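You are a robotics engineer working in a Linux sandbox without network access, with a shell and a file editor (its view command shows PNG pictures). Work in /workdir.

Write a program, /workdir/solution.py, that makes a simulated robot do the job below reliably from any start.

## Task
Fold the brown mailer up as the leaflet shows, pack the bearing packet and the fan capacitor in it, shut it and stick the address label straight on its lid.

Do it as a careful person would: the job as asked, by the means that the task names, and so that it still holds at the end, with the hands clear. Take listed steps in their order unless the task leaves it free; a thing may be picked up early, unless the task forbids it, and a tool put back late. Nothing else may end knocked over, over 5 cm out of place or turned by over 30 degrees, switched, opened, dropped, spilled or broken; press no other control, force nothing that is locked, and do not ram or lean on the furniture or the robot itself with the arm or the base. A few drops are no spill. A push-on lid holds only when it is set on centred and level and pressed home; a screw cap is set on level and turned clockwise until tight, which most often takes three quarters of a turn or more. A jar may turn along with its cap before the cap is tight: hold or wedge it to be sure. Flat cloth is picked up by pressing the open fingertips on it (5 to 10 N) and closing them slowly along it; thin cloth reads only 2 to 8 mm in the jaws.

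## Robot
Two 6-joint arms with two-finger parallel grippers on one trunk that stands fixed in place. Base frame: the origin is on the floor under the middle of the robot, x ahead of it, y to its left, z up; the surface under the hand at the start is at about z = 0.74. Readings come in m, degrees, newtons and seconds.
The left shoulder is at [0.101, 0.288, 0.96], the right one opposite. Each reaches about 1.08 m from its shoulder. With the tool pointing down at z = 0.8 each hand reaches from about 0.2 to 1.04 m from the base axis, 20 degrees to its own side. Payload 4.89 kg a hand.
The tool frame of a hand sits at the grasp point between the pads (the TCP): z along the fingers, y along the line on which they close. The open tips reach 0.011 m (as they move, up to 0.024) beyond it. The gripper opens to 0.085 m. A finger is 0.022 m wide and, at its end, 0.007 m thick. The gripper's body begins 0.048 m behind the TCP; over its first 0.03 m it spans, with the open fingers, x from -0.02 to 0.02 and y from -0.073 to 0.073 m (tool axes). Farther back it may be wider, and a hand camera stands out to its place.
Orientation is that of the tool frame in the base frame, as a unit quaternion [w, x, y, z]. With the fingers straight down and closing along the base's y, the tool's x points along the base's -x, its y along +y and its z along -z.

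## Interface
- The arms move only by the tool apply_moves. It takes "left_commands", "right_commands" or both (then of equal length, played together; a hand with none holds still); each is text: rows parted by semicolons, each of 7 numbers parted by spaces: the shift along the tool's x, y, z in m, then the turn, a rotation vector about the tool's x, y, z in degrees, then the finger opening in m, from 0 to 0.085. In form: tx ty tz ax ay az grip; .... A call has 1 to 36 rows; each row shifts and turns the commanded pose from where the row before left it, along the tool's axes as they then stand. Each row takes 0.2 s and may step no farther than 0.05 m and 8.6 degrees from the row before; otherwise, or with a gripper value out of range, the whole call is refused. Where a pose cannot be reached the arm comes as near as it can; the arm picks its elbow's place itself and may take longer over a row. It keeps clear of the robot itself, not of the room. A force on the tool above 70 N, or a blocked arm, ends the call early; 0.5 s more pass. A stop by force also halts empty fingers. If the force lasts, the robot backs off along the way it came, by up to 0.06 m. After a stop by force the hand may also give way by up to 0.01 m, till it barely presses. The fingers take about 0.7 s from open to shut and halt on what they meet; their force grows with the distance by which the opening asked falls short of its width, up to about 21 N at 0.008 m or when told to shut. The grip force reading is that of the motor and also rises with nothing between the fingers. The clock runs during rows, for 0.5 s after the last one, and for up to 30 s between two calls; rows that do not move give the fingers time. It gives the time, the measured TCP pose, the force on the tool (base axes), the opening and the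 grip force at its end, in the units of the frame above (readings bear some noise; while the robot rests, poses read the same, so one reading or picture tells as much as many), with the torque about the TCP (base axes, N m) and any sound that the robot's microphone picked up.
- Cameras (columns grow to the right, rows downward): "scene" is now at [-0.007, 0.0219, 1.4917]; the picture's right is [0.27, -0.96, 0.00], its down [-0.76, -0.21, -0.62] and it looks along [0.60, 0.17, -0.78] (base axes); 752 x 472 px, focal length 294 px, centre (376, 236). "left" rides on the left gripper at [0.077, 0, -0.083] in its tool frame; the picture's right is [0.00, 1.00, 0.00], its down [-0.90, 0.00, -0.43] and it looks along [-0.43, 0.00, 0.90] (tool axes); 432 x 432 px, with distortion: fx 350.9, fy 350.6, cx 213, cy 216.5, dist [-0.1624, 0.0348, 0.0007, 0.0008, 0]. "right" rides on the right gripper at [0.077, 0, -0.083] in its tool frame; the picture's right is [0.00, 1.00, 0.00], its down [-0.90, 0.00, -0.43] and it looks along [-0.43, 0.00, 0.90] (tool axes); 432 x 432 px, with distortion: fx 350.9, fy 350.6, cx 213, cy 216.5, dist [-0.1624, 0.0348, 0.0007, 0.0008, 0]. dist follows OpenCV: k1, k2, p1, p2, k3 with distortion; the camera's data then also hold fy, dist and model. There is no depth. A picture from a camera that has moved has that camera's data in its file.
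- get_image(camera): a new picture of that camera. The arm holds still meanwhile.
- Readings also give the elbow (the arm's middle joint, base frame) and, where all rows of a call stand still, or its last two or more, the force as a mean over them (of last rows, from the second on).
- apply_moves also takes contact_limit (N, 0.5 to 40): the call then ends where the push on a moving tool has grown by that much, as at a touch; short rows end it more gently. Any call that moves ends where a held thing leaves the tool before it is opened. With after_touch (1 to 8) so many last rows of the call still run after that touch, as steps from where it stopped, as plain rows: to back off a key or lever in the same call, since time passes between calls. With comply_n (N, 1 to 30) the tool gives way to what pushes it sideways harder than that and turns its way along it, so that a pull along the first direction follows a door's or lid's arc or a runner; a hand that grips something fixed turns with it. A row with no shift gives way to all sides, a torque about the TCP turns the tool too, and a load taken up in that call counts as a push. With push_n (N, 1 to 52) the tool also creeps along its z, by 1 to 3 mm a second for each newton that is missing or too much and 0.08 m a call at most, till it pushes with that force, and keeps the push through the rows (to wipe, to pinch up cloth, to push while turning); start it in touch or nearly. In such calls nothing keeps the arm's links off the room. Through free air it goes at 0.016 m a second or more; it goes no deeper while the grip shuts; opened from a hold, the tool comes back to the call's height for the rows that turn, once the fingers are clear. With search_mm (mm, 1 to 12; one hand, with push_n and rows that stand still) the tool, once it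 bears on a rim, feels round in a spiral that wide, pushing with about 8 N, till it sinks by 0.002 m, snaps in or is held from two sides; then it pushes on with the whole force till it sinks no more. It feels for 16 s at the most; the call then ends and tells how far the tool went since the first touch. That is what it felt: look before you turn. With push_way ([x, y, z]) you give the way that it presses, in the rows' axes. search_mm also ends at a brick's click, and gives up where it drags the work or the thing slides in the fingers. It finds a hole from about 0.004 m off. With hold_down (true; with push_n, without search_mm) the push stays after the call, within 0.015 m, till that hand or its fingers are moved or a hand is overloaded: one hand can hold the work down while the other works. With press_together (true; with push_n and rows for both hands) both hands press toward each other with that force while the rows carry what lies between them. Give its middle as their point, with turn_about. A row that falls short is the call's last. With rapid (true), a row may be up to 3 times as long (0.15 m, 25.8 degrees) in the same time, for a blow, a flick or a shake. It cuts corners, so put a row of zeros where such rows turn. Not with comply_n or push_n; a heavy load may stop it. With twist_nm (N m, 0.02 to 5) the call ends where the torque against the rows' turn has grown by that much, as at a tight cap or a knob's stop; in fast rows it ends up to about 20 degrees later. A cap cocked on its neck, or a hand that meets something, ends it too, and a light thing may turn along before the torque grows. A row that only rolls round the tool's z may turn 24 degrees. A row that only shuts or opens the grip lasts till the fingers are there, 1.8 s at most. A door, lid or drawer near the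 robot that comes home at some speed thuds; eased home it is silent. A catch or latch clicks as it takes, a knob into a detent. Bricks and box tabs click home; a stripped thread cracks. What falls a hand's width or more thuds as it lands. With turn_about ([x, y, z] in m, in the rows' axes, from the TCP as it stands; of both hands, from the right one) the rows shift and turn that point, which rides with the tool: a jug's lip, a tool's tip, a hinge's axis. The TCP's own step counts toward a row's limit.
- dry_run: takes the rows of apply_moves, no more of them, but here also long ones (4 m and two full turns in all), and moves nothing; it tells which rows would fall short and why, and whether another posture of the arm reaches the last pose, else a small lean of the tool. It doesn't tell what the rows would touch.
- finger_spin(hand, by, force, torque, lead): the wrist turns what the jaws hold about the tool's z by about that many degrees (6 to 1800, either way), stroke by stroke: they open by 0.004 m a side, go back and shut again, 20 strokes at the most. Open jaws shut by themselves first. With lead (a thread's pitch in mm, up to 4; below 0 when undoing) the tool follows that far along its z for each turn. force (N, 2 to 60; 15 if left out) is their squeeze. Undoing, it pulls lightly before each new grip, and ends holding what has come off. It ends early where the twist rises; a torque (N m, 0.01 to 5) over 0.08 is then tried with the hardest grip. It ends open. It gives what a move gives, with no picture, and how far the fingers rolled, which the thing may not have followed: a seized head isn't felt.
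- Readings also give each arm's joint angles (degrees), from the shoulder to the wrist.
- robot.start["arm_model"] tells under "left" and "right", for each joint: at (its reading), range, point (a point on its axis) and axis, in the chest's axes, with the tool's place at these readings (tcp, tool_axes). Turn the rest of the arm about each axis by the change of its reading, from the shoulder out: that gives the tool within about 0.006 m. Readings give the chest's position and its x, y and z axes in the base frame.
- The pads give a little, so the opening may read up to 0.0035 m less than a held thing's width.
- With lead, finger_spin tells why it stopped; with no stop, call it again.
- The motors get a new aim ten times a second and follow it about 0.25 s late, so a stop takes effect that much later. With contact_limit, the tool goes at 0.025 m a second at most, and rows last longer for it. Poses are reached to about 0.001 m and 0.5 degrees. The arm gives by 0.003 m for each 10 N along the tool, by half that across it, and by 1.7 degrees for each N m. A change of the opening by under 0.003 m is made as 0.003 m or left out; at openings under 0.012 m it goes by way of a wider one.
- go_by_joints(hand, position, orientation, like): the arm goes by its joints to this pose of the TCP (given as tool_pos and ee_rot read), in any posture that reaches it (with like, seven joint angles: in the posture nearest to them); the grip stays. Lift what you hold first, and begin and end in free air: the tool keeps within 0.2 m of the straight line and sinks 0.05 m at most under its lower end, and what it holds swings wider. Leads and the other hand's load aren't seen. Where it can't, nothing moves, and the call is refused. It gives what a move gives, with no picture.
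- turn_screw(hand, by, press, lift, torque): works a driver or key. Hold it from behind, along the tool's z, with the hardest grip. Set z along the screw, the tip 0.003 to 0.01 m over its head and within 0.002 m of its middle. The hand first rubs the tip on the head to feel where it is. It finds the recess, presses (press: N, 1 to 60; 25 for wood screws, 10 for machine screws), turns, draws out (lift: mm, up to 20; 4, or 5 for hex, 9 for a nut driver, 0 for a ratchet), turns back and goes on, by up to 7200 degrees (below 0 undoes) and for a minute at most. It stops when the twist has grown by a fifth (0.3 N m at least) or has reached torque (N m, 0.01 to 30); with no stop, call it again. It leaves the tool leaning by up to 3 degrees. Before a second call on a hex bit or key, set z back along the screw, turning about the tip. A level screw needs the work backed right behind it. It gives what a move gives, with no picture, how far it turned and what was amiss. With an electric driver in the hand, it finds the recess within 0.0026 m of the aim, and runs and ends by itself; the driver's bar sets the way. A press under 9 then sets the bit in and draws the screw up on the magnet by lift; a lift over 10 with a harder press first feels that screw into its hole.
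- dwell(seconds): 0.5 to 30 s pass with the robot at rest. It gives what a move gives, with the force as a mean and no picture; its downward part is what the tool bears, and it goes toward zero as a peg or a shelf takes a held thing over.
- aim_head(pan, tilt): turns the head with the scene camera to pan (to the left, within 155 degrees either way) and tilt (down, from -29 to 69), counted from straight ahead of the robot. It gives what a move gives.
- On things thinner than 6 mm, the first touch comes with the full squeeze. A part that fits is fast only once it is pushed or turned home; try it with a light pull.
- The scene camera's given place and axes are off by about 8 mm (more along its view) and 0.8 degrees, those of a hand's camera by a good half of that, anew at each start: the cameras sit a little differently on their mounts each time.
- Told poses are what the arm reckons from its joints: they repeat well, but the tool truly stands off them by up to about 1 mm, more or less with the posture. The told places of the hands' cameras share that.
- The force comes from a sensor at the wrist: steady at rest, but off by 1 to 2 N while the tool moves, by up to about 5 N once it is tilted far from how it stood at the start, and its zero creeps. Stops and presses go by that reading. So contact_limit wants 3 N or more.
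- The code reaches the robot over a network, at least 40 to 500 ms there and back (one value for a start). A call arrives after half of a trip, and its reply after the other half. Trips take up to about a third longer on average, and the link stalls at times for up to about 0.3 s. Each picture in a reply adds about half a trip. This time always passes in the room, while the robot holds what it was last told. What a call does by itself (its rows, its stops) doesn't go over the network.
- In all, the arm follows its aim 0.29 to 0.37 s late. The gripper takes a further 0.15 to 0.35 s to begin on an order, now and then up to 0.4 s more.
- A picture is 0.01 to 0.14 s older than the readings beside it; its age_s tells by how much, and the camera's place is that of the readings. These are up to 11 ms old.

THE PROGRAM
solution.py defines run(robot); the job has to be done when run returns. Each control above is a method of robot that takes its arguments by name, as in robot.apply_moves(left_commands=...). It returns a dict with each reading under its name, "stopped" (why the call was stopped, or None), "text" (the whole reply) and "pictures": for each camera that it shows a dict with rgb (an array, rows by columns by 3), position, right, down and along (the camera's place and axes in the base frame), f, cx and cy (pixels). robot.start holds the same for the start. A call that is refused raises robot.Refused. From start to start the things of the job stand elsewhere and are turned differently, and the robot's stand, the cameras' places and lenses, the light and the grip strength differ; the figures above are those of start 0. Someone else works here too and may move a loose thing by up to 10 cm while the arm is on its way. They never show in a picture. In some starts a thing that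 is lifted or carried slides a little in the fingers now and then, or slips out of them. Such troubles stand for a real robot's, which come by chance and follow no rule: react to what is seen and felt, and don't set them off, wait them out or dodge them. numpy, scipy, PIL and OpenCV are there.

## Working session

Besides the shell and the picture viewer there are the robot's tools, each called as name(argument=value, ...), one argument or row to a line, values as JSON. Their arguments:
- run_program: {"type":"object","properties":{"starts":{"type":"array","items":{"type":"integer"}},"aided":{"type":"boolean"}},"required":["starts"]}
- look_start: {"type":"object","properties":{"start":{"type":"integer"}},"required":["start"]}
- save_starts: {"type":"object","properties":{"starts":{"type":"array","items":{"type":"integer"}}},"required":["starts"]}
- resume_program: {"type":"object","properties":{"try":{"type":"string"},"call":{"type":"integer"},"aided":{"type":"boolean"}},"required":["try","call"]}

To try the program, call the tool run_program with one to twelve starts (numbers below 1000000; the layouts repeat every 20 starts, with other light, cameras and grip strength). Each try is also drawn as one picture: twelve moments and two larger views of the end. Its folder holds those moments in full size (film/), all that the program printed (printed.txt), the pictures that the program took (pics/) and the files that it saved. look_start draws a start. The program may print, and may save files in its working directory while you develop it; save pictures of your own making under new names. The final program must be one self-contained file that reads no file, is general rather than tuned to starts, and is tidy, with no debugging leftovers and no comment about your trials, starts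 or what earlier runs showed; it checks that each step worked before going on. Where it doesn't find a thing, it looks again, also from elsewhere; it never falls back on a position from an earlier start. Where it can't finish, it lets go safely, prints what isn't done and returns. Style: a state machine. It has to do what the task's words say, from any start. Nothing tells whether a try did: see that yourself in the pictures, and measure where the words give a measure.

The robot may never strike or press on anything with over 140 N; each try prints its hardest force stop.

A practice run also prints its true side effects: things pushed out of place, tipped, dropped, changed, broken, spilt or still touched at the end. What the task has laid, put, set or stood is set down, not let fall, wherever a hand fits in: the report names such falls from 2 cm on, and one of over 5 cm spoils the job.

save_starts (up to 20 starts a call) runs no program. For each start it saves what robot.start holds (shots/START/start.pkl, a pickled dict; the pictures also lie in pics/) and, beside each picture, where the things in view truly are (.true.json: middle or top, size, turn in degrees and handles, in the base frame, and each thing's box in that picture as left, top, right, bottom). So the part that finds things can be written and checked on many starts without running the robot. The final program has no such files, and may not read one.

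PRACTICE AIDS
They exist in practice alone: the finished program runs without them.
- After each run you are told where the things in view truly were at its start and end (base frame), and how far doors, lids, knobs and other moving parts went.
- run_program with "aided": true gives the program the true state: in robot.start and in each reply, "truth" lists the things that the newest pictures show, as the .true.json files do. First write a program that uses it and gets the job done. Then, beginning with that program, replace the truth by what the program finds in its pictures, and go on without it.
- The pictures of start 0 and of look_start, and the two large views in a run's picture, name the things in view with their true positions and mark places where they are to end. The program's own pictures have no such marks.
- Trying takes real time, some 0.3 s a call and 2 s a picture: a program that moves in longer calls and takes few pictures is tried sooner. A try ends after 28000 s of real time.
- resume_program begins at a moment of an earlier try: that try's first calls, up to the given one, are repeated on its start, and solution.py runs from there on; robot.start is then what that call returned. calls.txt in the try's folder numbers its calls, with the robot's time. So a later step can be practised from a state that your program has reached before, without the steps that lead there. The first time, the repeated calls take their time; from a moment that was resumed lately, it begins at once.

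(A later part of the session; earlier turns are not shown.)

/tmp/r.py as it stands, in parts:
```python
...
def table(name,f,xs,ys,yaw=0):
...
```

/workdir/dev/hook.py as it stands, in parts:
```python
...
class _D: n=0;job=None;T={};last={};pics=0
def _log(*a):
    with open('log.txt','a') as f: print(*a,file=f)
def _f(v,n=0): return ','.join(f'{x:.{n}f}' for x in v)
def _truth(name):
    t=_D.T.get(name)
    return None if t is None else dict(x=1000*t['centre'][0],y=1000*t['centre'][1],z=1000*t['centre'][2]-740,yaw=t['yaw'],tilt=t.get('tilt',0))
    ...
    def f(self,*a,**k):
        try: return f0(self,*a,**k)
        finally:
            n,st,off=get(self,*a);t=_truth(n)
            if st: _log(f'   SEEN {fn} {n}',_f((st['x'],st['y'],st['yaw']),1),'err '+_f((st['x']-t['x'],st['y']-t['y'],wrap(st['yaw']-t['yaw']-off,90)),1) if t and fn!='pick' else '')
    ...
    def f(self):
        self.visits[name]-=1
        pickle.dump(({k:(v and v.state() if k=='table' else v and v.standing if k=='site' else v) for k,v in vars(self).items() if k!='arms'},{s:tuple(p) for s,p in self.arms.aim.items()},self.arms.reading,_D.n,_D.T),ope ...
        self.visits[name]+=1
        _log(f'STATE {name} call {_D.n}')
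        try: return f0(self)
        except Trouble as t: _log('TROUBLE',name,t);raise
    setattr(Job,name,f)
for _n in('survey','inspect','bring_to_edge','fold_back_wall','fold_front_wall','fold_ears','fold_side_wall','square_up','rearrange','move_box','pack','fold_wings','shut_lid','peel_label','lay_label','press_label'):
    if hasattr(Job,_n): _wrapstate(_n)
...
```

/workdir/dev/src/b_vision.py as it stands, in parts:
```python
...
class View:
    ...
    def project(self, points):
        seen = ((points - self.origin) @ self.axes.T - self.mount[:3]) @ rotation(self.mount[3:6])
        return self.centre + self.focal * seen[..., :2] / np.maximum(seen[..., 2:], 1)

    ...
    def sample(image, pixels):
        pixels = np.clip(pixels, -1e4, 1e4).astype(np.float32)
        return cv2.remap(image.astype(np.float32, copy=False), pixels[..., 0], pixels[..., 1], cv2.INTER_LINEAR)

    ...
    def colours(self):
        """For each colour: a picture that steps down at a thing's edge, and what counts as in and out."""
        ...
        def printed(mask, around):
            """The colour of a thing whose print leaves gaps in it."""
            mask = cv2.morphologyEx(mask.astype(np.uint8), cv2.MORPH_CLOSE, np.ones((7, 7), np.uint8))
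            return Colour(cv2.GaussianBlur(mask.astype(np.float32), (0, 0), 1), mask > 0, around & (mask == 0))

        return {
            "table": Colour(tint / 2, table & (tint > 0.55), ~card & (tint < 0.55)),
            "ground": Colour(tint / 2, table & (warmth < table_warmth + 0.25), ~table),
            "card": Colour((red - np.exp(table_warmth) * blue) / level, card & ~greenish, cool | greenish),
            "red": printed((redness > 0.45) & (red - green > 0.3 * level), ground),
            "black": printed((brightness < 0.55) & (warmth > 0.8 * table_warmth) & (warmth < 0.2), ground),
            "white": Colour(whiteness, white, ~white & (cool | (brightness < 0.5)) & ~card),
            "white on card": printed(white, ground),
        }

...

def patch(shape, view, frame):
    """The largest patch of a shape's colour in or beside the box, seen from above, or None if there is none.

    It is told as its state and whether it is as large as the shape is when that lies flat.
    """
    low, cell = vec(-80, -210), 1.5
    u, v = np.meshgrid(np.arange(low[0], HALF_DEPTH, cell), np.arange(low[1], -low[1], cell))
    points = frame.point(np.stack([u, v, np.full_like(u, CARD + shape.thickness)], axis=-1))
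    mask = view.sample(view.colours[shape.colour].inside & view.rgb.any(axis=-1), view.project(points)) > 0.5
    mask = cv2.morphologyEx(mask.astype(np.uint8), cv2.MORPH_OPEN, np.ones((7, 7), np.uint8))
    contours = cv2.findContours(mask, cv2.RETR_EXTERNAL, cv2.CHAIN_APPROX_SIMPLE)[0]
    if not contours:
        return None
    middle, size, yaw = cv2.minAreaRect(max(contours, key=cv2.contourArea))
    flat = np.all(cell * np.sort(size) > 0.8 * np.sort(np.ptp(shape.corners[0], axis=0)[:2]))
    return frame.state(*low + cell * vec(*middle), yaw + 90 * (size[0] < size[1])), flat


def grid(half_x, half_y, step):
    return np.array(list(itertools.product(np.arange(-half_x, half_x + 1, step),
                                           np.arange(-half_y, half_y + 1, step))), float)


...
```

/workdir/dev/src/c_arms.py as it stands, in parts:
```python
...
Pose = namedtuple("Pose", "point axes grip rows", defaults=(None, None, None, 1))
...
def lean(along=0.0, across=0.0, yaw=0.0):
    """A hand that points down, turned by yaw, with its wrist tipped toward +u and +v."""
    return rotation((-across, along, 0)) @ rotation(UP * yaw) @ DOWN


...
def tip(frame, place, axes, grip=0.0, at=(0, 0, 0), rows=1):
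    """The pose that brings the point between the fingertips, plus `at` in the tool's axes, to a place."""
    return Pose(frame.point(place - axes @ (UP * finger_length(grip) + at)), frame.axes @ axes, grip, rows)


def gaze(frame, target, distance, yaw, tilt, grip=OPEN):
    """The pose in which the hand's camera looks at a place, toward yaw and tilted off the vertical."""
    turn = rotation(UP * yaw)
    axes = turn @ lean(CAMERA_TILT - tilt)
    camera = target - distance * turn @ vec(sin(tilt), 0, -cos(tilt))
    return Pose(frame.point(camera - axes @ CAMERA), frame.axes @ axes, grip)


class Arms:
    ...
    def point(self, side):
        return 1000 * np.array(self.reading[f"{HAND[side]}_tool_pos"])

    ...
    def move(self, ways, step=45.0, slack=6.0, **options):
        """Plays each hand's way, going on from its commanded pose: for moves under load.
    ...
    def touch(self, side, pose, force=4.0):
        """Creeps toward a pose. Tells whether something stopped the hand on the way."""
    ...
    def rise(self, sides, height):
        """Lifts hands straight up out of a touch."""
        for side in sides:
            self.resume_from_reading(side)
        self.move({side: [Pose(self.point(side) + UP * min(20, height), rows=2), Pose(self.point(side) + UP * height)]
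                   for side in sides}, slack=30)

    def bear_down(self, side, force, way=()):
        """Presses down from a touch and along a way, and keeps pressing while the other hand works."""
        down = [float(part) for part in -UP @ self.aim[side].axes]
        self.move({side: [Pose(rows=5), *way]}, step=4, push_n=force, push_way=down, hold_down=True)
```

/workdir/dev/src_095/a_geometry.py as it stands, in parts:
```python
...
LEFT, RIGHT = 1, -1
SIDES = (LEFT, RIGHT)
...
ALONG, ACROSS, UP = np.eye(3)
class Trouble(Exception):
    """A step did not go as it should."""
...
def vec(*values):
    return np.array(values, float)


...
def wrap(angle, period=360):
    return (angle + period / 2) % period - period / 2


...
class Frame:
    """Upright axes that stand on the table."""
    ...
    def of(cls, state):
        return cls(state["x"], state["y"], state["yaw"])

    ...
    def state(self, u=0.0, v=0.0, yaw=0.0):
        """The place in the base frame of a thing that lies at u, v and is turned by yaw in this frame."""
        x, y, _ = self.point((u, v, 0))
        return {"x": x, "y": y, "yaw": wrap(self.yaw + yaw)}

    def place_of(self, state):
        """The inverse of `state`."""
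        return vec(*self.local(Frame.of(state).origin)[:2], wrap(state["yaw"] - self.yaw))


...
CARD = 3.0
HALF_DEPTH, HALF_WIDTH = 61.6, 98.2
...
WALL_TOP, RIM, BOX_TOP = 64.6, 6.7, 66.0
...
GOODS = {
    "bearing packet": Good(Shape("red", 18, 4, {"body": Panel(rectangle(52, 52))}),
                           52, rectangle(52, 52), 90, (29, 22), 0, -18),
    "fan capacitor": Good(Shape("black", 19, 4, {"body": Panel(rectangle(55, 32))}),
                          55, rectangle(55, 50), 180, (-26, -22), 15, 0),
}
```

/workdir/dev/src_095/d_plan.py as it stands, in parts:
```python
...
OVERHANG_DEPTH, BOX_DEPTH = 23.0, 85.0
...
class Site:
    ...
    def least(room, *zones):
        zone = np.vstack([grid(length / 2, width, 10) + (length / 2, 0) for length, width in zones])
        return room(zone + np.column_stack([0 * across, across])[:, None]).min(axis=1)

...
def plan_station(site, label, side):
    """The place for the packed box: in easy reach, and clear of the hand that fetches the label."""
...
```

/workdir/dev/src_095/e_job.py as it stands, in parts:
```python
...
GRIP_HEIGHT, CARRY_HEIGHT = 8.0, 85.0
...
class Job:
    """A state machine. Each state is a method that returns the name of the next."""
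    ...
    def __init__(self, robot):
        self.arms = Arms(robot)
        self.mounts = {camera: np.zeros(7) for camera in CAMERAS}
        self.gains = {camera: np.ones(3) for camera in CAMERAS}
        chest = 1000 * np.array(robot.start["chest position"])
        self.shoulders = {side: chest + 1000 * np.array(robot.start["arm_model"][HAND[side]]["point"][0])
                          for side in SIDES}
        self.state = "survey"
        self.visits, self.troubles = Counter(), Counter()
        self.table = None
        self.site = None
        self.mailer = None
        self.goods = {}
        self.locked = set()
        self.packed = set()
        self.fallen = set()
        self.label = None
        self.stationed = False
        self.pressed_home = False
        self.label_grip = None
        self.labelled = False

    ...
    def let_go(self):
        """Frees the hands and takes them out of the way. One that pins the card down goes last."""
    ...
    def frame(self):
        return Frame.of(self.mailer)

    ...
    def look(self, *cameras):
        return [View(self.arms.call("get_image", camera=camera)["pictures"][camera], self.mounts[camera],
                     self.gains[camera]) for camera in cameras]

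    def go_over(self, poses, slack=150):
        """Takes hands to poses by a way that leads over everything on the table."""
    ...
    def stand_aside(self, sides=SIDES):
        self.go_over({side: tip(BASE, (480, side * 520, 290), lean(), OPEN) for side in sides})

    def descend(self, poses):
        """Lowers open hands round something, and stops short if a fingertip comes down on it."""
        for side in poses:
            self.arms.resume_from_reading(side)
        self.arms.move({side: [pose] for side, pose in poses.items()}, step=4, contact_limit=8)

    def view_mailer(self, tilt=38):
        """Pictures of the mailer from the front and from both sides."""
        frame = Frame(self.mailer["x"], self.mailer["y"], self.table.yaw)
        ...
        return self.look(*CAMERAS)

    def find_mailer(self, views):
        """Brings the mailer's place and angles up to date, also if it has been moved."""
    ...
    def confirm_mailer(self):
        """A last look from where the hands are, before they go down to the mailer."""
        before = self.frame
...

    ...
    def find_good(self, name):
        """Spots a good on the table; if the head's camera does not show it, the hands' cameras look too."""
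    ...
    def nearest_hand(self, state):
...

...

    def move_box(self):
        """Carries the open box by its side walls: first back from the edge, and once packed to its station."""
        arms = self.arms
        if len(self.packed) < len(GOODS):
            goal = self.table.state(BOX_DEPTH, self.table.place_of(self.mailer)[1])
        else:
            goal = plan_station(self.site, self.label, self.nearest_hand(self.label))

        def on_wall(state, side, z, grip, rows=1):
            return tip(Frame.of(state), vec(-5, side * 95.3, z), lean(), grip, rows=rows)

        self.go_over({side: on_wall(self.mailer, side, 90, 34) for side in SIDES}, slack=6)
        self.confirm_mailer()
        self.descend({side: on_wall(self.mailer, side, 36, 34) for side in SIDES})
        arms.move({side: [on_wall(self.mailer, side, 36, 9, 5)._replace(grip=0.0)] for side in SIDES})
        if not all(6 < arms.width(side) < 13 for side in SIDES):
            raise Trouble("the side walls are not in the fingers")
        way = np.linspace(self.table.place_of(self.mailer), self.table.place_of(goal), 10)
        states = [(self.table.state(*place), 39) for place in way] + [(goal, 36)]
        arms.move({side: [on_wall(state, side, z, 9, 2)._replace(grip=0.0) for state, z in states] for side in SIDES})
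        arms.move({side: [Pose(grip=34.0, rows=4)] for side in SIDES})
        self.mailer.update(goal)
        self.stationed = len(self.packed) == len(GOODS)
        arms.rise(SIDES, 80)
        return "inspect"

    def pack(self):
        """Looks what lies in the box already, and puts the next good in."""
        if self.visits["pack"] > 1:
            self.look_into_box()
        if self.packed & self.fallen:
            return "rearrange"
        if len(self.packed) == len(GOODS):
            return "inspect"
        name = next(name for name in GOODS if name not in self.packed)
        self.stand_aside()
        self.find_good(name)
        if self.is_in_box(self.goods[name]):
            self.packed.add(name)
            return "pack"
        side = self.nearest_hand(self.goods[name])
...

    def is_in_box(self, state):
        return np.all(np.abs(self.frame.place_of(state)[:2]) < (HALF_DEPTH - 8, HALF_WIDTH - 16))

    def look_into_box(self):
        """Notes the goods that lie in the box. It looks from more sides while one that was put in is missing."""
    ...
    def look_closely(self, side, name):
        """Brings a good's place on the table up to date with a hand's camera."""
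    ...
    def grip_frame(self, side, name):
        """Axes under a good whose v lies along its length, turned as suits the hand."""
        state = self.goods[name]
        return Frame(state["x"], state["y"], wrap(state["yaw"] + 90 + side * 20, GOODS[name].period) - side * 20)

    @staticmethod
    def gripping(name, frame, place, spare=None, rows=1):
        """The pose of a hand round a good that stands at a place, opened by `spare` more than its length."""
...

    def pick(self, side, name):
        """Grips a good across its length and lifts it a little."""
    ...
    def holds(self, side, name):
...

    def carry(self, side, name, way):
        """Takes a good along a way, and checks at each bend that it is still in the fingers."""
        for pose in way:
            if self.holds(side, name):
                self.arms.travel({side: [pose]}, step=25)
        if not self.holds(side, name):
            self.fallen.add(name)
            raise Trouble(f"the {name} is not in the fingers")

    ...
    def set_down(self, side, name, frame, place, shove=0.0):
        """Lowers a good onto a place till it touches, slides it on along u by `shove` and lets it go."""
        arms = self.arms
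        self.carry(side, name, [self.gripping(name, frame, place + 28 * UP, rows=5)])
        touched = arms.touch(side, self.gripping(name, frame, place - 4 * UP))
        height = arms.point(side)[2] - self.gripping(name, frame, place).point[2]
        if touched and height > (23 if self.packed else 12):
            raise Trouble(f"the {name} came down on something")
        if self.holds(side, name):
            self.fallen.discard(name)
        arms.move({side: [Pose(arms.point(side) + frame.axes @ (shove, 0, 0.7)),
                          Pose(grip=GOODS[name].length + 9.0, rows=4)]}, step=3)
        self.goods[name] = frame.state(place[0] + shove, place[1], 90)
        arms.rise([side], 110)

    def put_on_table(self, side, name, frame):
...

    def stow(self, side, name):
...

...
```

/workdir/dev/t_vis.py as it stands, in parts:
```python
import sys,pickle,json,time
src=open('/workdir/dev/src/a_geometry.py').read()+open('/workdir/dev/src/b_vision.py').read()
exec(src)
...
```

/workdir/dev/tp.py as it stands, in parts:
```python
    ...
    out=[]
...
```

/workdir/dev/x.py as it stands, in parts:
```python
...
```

```bash
cd /workdir; python3 - <<'EOF'
def sub(p,*pairs):
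    s=open(p).read()
    for a,b in pairs:
        assert s.count(a)==1,(s.count(a),a)
        s=s.replace(a,b)
    open(p,'w').write(s)
s=open('dev/src/b_vision.py').read()
a=s.index('def patch(');b=s.index('def grid(half_x')
s=s[:a]+'''def patch(shape, view, frame):
    """The largest patch of a shape's colour that lies wholly in or beside the box, or None if there is none.

    It is told as its state, and whether it is as large as the shape looks from above when it lies flat.
    """
    low, high, cell = vec(-82, -215), vec(75, 215), 1.5
    u, v = np.meshgrid(*(np.arange(*span, cell) for span in zip(low, high)))
    points = frame.point(np.stack([u, v, np.full_like(u, CARD + shape.thickness)], axis=-1))
    mask = np.uint8(view.sample(view.colours[shape.colour].inside, view.project(points)) > 0.5)
    for operation, width in ((cv2.MORPH_OPEN, 3), (cv2.MORPH_CLOSE, 7), (cv2.MORPH_OPEN, 7)):
        mask = cv2.morphologyEx(mask, operation, np.ones((width, width), np.uint8))
    contours = [contour for contour in cv2.findContours(mask, cv2.RETR_EXTERNAL, cv2.CHAIN_APPROX_SIMPLE)[0]
                if np.all((contour > 0) & (contour < vec(*mask.shape[::-1]) - 1))]
    if not contours:
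        return None
    middle, size, yaw = cv2.minAreaRect(max(contours, key=cv2.contourArea))
    flat = np.all(cell * np.sort(size) > 0.75 * np.sort(np.ptp(shape.corners[0], axis=0)[:2]))
    return frame.state(*low + cell * vec(*middle), yaw + 90 * (size[0] < size[1])), flat


'''+s[b:]
open('dev/src/b_vision.py','w').write(s)
sub('dev/src/b_vision.py',('printed((redness > 0.45) & (red - green > 0.3 * level), ground)','printed((redness > 0.65) | (redness > 0.45) & (red - green > 0.3 * level), ground)'))
EOF
python3 dev/tp.py 080 081 088 096 097 | cut -c1-720; cat dev/tva | head -30
```

```text
080_start20  b(-1,-0,0)F - | b(-1,-0,0)F f(2,0,0)F
081_start23  b(-2,-2,0)F - | b(-2,-2,-1)F f(-4,-2,0)F
081_start32  b(-2,0,0)F - | b(-2,-0,-1)F f(-5,-0,0)F
081_start33  b(-4,-1,0)F FALSEf(-109,-475,0)n | b(-3,-1,0)F f(2,-0,-1)F
081_start42  b(-0,-1,0)F - | b(-2,-1,-1)F f(-5,-1,1)F
081_start46 
088_start61  b(-0,-0,0)F - | b(-2,-1,-4)F f(-6,-0,0)F
088_start64  - - | b(-3,-0,0)F - | b(-2,-0,-2)F f(-0,0,2)F
088_start65  b(-2,0,0)F - | b(-3,-1,-1)F f(1,0,1)F
088_start66  b(-1,-1,0)F - | b(-1,-1,0)F f(-4,-0,1)F
088_start67  b(-2,1,0)F - | b(-2,1,0)F - | b(-2,-0,-4)F f(1,0,-1)F
088_start68  b(-2,-1,0)F - | b(-2,-2,0)F f(-3,-1,1)F
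088_start70  b(-0,1,0)F - | b(-2,1,-3)F f(3,1,0)F
088_start71  b(-2,0,-1)F - | b(-3,-0,-3)F f(-7,-0,1)F
088_start74  b(-1,-2,0)F - | b(-1,-2,0)F f(-5,-1,0)F
088_start75  - - | - - | b(-2,2,0)F - | b(-2,0,-0)F f(2,2,1)F
096_start68  b(1,-1,0)F[v54 t0] - | b(0,-1,0)F[v54 t0] - | b(0,-2,3)F[v4 t0] - | b(-1,-0,0)F[v24 t180] - | b(0,0,-1)F[v35 t0] - | b(-0,-1,-1)F[v35 t0] - | b(-0,-2,4)F[v4 t0] - | b(-0,-2,3)F[v50 t180] - | b(-0,-2,3)F[v50 t180] - | b(-1,-2,1)F[v7 t180] - | b(-3,1,0)F[v94 t172] - | b(-0,-1,0)F[v94 t172] - | b(-3,2,5)n[v76 t90] - | b(0,-1,5)n[v76 t90] - | b(-2,2,5)n[v76 t90] - | b(-0,-1,1)n[v76 t90] - | b(-3,2,4)n[v76 t90] -
097_start68  b(-3,-0,0)F[v95 t9] - | b(-0,-2,0)F[v95 t9] - | b(-2,4,-3)n[v65 t90] - | b(-1,-1,-0)n[v65 t90] - | b(-0,-1,-0)F[v29 t180] - | b(0,-4,0)F[v179 t0] - | b(-0,-3,-2)F[v157 t180] - | b(-0,0,-2)F[v157 t180] - | b(0,-1,-2)F[v158 t180] - | b(0,-2,-2)F[v158 t180] - | b(0,1,-2)F[v158 t180] - | b(0,-1,-2)F[v158 t180] - | b(0,-0,-2)F[v158 t180] -
#!/bin/bash
# tva "whats" runs...
cd /workdir; W=$1; shift; for w in $W; do python3 dev/tv.py $w "$@" > /tmp/$w.txt 2>&1 & done; wait; for w in $W; do echo "--- $w"; cut -c1-${C:-150} /tmp/$w.txt | sed 's/_start/_/'; done
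```

```bash
cd /workdir; python3 - <<'EOF'
def sub(p,*pairs):
    s=open(p).read()
    for a,b in pairs:
        assert s.count(a)==1,(s.count(a),a)
        s=s.replace(a,b)
    open(p,'w').write(s)
sub('dev/src/b_vision.py',('''    flat = np.all(cell * np.sort(size) > 0.75 * np.sort(np.ptp(shape.corners[0], axis=0)[:2]))
    return frame.state(*low + cell * vec(*middle), yaw + 90 * (size[0] < size[1])), flat
''','''    seen, least = cell * np.sort(size), 0.75 * np.sort(np.ptp(shape.corners[0], axis=0))
    if np.any(seen < least[:2]):
        return None
    return frame.state(*low + cell * vec(*middle), yaw + 90 * (size[0] < size[1])), np.all(seen > least[1:])
'''),('''    low, high, cell = vec(-82, -215), vec(75, 215), 1.5''','''    low, high, cell = vec(-82, -215), vec(68, 215), 1.5'''))
p='dev/src/e_job.py';s=open(p).read()
a=s.index('    def move_box(self):');b=s.index('    def is_in_box(self')
s=s[:a]+'''    def move_box(self):
        """Moves the open box: first back from the edge, and once packed to its station."""
        if len(self.packed) < len(GOODS):
            self.carry_box(SIDES, self.table.state(BOX_DEPTH, self.table.place_of(self.mailer)[1]))
        else:
            self.carry_box(SIDES, plan_station(self.site, self.label, self.nearest_hand(self.label)))
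            self.stationed = True
        return "inspect"

    def carry_box(self, sides, goal):
        """Carries the open box by its side walls."""
        arms = self.arms

        def on_wall(state, side, z, grip, rows=1):
            return tip(Frame.of(state), vec(-5, side * 95.3, z), lean(), grip, rows=rows)

        self.go_over({side: on_wall(self.mailer, side, 90, 34) for side in sides}, slack=6)
        self.confirm_mailer()
        self.descend({side: on_wall(self.mailer, side, 36, 34) for side in sides})
        arms.move({side: [on_wall(self.mailer, side, 36, 9, 5)._replace(grip=0.0)] for side in sides})
        if not all(6 < arms.width(side) < 13 for side in sides):
            raise Trouble("the side walls are not in the fingers")
        way = np.linspace(self.table.place_of(self.mailer), self.table.place_of(goal), 10)
        states = [(self.table.state(*place), 39) for place in way] + [(goal, 36)]
        arms.move({side: [on_wall(state, side, z, 9, 2)._replace(grip=0.0) for state, z in states] for side in sides})
        arms.move({side: [Pose(grip=34.0, rows=4)] for side in sides})
        self.mailer.update(goal)
        arms.rise(sides, 80)

    def pack(self):
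        """Looks what lies in the box already, and puts the next good in."""
        if self.astray:
            return "retrieve"
        if self.visits["pack"] > 1:
            self.look_into_box()
        if len(self.packed) == len(GOODS):
            return "inspect"
        name = next(name for name in GOODS if name not in self.packed)
        self.astray, self.chances = name, 7
        self.stand_aside()
        self.find_good(name)
        if self.is_in_box(self.goods[name]):
            self.packed.add(name)
            return "pack"
        side = self.nearest_hand(self.goods[name])
        self.look_closely(side, name)
        self.pick(side, name)
        try:
            self.stow(side, name)
        except Trouble:
            if self.holds(side, name):
                self.put_on_table(side, name, self.grip_frame(side, name))
            raise
        return "pack"

    def retrieve(self):
        """Sees to a good that has slipped out at the box, till the fingers fit round it and can set it down."""
        name, frame = self.astray, self.frame
        self.chances -= 1
        found = self.find_at_box(name)
        if not found or self.chances < 0:
            if found:
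                print(f"The {name} has slipped out of the fingers and lies where it fell.")
            self.astray = None
            return "pack"
        self.goods[name], flat = found
        u, v, _ = frame.place_of(self.goods[name])
        side, berth = LEFT if v > 0 else RIGHT, vec(*GOODS[name].berth, CARD)
        if not flat:
            self.draw(vec(u, v), vec(u, v + side * (50 if abs(v) > HALF_WIDTH else -50)))
        elif abs(v) > HALF_WIDTH:
            self.stand_aside([side])
            self.carry_box([-side], frame.state(0, v - side * 220))
        elif abs(v) > 30 or u < berth[0] - 45:
            self.draw(vec(u, v), vec(min(berth[0], 0), 0))
        else:
            self.packed.discard(name)
            self.pick(LEFT, name)
            self.set_down(LEFT, name, frame, berth, GOODS[name].shove)
        return "retrieve" if self.astray else "pack"

    def find_at_box(self, name):
        """The patch of a good that lies in or beside the box, seen at last from straight above."""
        self.stand_aside([RIGHT])
        across = 70 * self.nearest_hand(self.goods[name])
        for _ in range(2):
            self.go_over({LEFT: gaze(self.frame, vec(30, across, 20), 335, 0, 10)})
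            found = patch(GOODS[name].shape, *self.look("left"), self.frame)
            across = self.frame.place_of(found[0])[1] if found else -across
        return found

    def draw(self, start, goal):
        """Presses the fingertips on what lies at a place and draws it along. What stands on edge topples."""
        arms, frame = self.arms, self.frame
        axes = lean(np.clip(-start[0] / 4, -8, 8), 0, -90)
        self.go_over({LEFT: tip(frame, vec(*start, BOX_TOP + 30), axes)}, slack=6)
        if arms.touch(LEFT, tip(frame, vec(*start, 12), axes)):
            arms.bear_down(LEFT, 5, [Pose(arms.point(LEFT) + frame.axes @ (*goal - start, 0))])
        arms.rise([LEFT], 90)

'''+s[b:]
open(p,'w').write(s)
sub(p,('''        self.fallen = set()
''','''        self.astray, self.chances = None, 0
'''),('''            self.fallen.add(name)
''',''),('''            self.fallen.discard(name)
''','''            self.astray = None
'''),('''        state = self.goods[name]
        return Frame(state["x"], state["y"], wrap(state["yaw"] + 90 + side * 20, GOODS[name].period) - side * 20)
''','''        state = self.goods[name]
        easy = 0 if self.is_in_box(state) else -side * 20
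        return Frame(state["x"], state["y"], easy + wrap(state["yaw"] + 90 - easy, GOODS[name].period))
'''))
sub('dev/hook.py',("'rearrange'","'retrieve'"))
EOF
grep -n "fallen" dev/src/*.py
cat > dev/drop.py <<'EOF'
def _where(j,name):
    t=_truth(name);m=_truth('brown mailer');f=Frame(m['x'],m['y'],m['yaw']+90)
    return vec(*f.place_of(t),t['z'],t['tilt'])
_fa0=Job.find_at_box
def _fa(j,name):
    r=_fa0(j,name);_log('DROP    true',_f(_where(j,name)),'seen',r and (_f(j.frame.place_of(r[0])),bool(r[1])));return r
Job.find_at_box=_fa
def experiment(j):
    j.stand_aside();home={k:j.mailer[k] for k in('x','y','yaw')}
    for name,vs in DROPS:
        for v in (*vs,None):
            if not(name in j.goods and j.is_in_box(j.goods[name])):
                j.stand_aside();j.find_good(name);j.look_closely(LEFT,name)
            inb=j.is_in_box(j.goods[name]);j.pick(LEFT,name)
            j.carry(LEFT,name,[Pose(j.arms.point(LEFT)+60*UP)])
            if abs(j.mailer['y']-home['y'])>30: j.carry_box([RIGHT],home);j.stand_aside([RIGHT])
            if v is None: j.stow(LEFT,name);j.packed.add(name);break
            if not inb: j.carry(LEFT,name,[j.gripping(name,j.frame,vec(-30,max(abs(v),170),CARRY_HEIGHT))])
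            if v>0:
                j.carry(LEFT,name,[j.gripping(name,j.frame,vec(-30,v,CARRY_HEIGHT),rows=3)])
                j.arms.move({LEFT:[Pose(grip=75.0,rows=4)]})
            else:
                j.carry(LEFT,name,[j.gripping(name,j.frame,vec(-30,-v+150,CARRY_HEIGHT),rows=3)])
                j.arms.move({LEFT:[j.gripping(name,j.frame,vec(-30,-v+50,CARRY_HEIGHT)),j.gripping(name,j.frame,vec(-30,-v-90,CARRY_HEIGHT),20)]},step=25)
            j.arms.rise([LEFT],60);_log('DROP',name,v)
            j.astray,j.chances=name,7;st='retrieve'
            while st=='retrieve':
                try: st=j.retrieve()
                except Trouble as t: _log('DROP    trouble',str(t)[:70]);j.let_go();j.find_mailer(j.view_mailer())
            if not j.is_in_box(j.goods[name]) or True: pass
EOF
(cat dev/drop.py; echo 'DROPS=[("bearing packet",(55,95,104,120)),("fan capacitor",(55,72,85,95,104,120))]') > dev/x.py; dev/mk runs/088_start68/state_0229_pack.pk dev/x.py
```

```text
(no output)
```

resume_program(
  try="088_start68",
  call=229,
  aided=true,
)

```text
start 68: the program crashed; ended at 1241 s after 326 calls; force stops 0; side effects: spares capacitor was dropped, not set down; fan capacitor was let fall 5 cm into its place; picture: runs/099_start68/film.png
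truly, at the start (base frame, m): brown mailer middle [0.635, 0.062, 0.741], turned -103.0 degrees; bearing packet middle [0.93, 0.15, 0.749], turned -27.0 degrees; brown mailer inside top [0.638, 0.062, 0.743], turned -103.0 degrees; fan capacitor middle [0.868, 0.31, 0.749], turned -43.0 degrees; address label middle [0.825, -0.233, 0.81], turned -87.0 degrees; brown mailer right inner wall middle [0.59, -0.132, 0.741], turned to 0.0 degrees (shut 90.0, open 0.0); brown mailer right wall top middle [0.598, -0.098, 0.741], turned to 0.0 degrees (shut 90.0, open 0.0); brown mailer right outer wall middle [0.606, -0.064, 0.741], turned to 0.0 degrees (shut 90.0, open 0.0); brown mailer right front ear middle [0.518, -0.036, 0.741], turned to -0.0 degrees (shut 90.0, open 0.0); brown mailer right back ear middle [0.697, -0.077, 0.741], turned to 0.0 degrees (shut 90.0, open 0.0); brown mailer left inner wall middle [0.679, 0.257, 0.741], turned to 0.0 degrees (shut 90.0, open 0.0); brown mailer front wall middle [0.544, 0.083, 0.741], turned to 0.0 degrees (shut 90.0, open 0.0); brown mailer left wall top middle [0.671, 0.223, 0.741], turned to 0.0 degrees (shut 90.0, open 0.0); brown mailer right lid wing middle [0.791, -0.086, 0.741], turned to 0.0 degrees (shut 90.0, open 0.0); brown mailer left outer wall middle [0.664, 0.189, 0.741], turned to 0.0 degrees (shut 90.0, open 0.0); brown mailer back wall middle [0.725, 0.042, 0.741], turned to -0.0 degrees (shut 90.0, open 0.0)
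truly, at the end (base frame, m): brown mailer middle [0.595, 0.057, 0.741], turned -88.0 degrees; bearing packet middle [0.627, 0.078, 0.752], turned 5.0 degrees; brown mailer inside top [0.599, 0.057, 0.743], turned -88.0 degrees; fan capacitor middle [0.562, 0.243, 0.749], turned 91.0 degrees; address label middle [0.825, -0.233, 0.81], turned -87.0 degrees; brown mailer front wall middle [0.534, 0.055, 0.773], turned to 89.6 degrees (shut 90.0, open 0.0); brown mailer right inner wall middle [0.598, -0.034, 0.774], turned to 95.3 degrees (shut 90.0, open 0.0); brown mailer right outer wall middle [0.598, -0.042, 0.773], turned to 89.6 degrees (shut 90.0, open 0.0); brown mailer right wall top middle [0.598, -0.038, 0.805], turned to 84.0 degrees (shut 90.0, open 0.0); brown mailer back wall middle [0.657, 0.059, 0.773], turned to 89.4 degrees (shut 90.0, open 0.0); brown mailer left inner wall middle [0.593, 0.148, 0.774], turned to 94.7 degrees (shut 90.0, open 0.0); brown mailer left front ear middle [0.559, 0.151, 0.772], turned to 89.5 degrees (shut 90.0, open 0.0); brown mailer left outer wall middle [0.593, 0.155, 0.773], turned to 89.6 degrees (shut 90.0, open 0.0); brown mailer left wall top middle [0.593, 0.152, 0.805], turned to 84.6 degrees (shut 90.0, open 0.0); brown mailer lid middle [0.659, 0.059, 0.864], turned to -0.9 degrees (shut 90.0, open 0.0); brown mailer left back ear middle [0.627, 0.153, 0.772], turned to 89.5 degrees (shut 90.0, open 0.0)
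truly, parts that move: brown mailer right inner wall turns from 90 (shut) to 0 (open) degrees: 0 at the start, 0 to 97.8 on the way, 95.3 at the end; brown mailer right wall top turns from 90 (shut) to 0 (open) degrees: 0 at the start, 0 to 84 on the way, 84 at the end; brown mailer right outer wall turns from 90 (shut) to 0 (open) degrees: 0 at the start, 0 to 89.7 on the way, 89.6 at the end; brown mailer right front ear turns from 90 (shut) to 0 (open) degrees: -0 at the start, -0 to 89.6 on the way, 89.5 at the end; brown mailer right back ear turns from 90 (shut) to 0 (open) degrees: 0 at the start, 0 to 89.5 on the way, 89.5 at the end; brown mailer left inner wall turns from 90 (shut) to 0 (open) degrees: 0 at the start, 0 to 98 on the way, 94.7 at the end; brown mailer front wall turns from 90 (shut) to 0 (open) degrees: 0 at the start, 0 to 89.6 on the way, 89.6 at the end; brown mailer left wall top turns from 90 (shut) to 0 (open) degrees: 0 at the start, 0 to 84.6 on the way, 84.6 at the end
Traceback (most recent call last):
  File "solution.py", line 1941, in run
    return experiment(j)
  File "solution.py", line 1957, in experiment
    inb=j.is_in_box(j.goods[name]);j.pick(LEFT,name)
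                                   ~~~~~~^^^^^^^^^^^
  File "solution.py", line 1899, in f
    try: return f0(self,*a,**k)
                ~~^^^^^^^^^^^^^
  File "solution.py", line 1566, in pick
    self.carry(side, name, [over(25, None, 4)])
    ~~~~~~~~~~^^^^^^^^^^^^^^^^^^^^^^^^^^^^^^^^^
  File "solution.py", line 1577, in carry
    raise Trouble(f"the {name} is not in the fingers")
<run_path>.Trouble: the fan capacitor is not in the fingers
```

```bash
cd /workdir; grep "DROP" runs/099_start68/log.txt | cut -c1-170 | head -70; tail -5 runs/099_start68/log.txt | cut -c1-200
```

```text
DROP bearing packet 55
DROP    true -30,55,-5,12,0 seen ('-30,54,90', True)
DROP    true -18,31,-4,12,0 seen ('-10,28,176', True)
DROP    trouble stopped in row 6 (left hand): the force on the tool changed by as much
DROP    true -18,31,-4,12,0 seen ('-17,31,175', True)
DROP    true -4,9,-6,12,0 seen ('-3,8,85', True)
DROP bearing packet 95
DROP    true -32,94,1,76,7 seen ('-30,93,90', True)
DROP    true -20,58,-2,29,90 seen ('-15,57,-180', False)
DROP    true -22,22,-2,12,180 seen ('-15,21,90', True)
DROP bearing packet 104
DROP    true -29,147,0,9,0 seen ('-29,143,3', True)
DROP    true -26,221,2,9,0 seen None
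DROP bearing packet 120
DROP    true -19,169,-9,9,180 seen ('-19,167,171', True)
DROP    true -16,221,-10,9,180 seen None
DROP fan capacitor 55
DROP    true -24,53,-97,12,0 seen ('-31,57,86', True)
DROP    true -18,-1,-97,12,0 seen ('-24,-0,86', True)
DROP fan capacitor 72
DROP    true -34,16,84,12,180 seen ('-33,16,90', True)
DROP fan capacitor 85
DROP    true -24,46,-79,12,0 seen ('-22,45,105', True)
DROP    true -28,4,-79,12,0 seen ('-26,3,102', True)
DROP fan capacitor 95
DROP    true -26,187,89,9,180 seen None
#552 [1235] pick:1556 l:-10.7,-21.3,68.8 F=-0,0,0 w=66.7
#553 [1236] pick:1563 l:-10.8,-21.7,40.0 F=-1,0,0 w=66.7
#554 [1238] pick:1564 l:-10.3,-22.0,13.5 F=-1,-0,-0 w=66.7
#555 [1241] pick:1565 l:-10.2,-21.9,9.1 F=-1,-0,-0 w=46.0
   SEEN pick fan capacitor 576.8,33.4,90.2 
```

```bash
cd /workdir; ls; ls dev; wc -l dev/src/*.py; diff -r dev/src dev/src_095 | wc -l
```

```text
dev
pics
runs
shots
solution.py
start0
__pycache__
cf.py
clean_095.py
drop.py
geo.py
hook.py
l
label035.py
label036.py
lib.py
lib2.py
m.py
mk
o.py
off.py
ov.py
ov0.png
ov1.png
r
reach.py
s
sheet.py
shut033.py
src
src_094
src_095
steps.py
t1.py
t_vis.py
tl.py
tp.py
tq.py
tuck032.py
tv.py
tva
v1.png
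x.py
  195 dev/src/a_geometry.py
  265 dev/src/b_vision.py
  187 dev/src/c_arms.py
  164 dev/src/d_plan.py
 1023 dev/src/e_job.py
 1834 total
169
```

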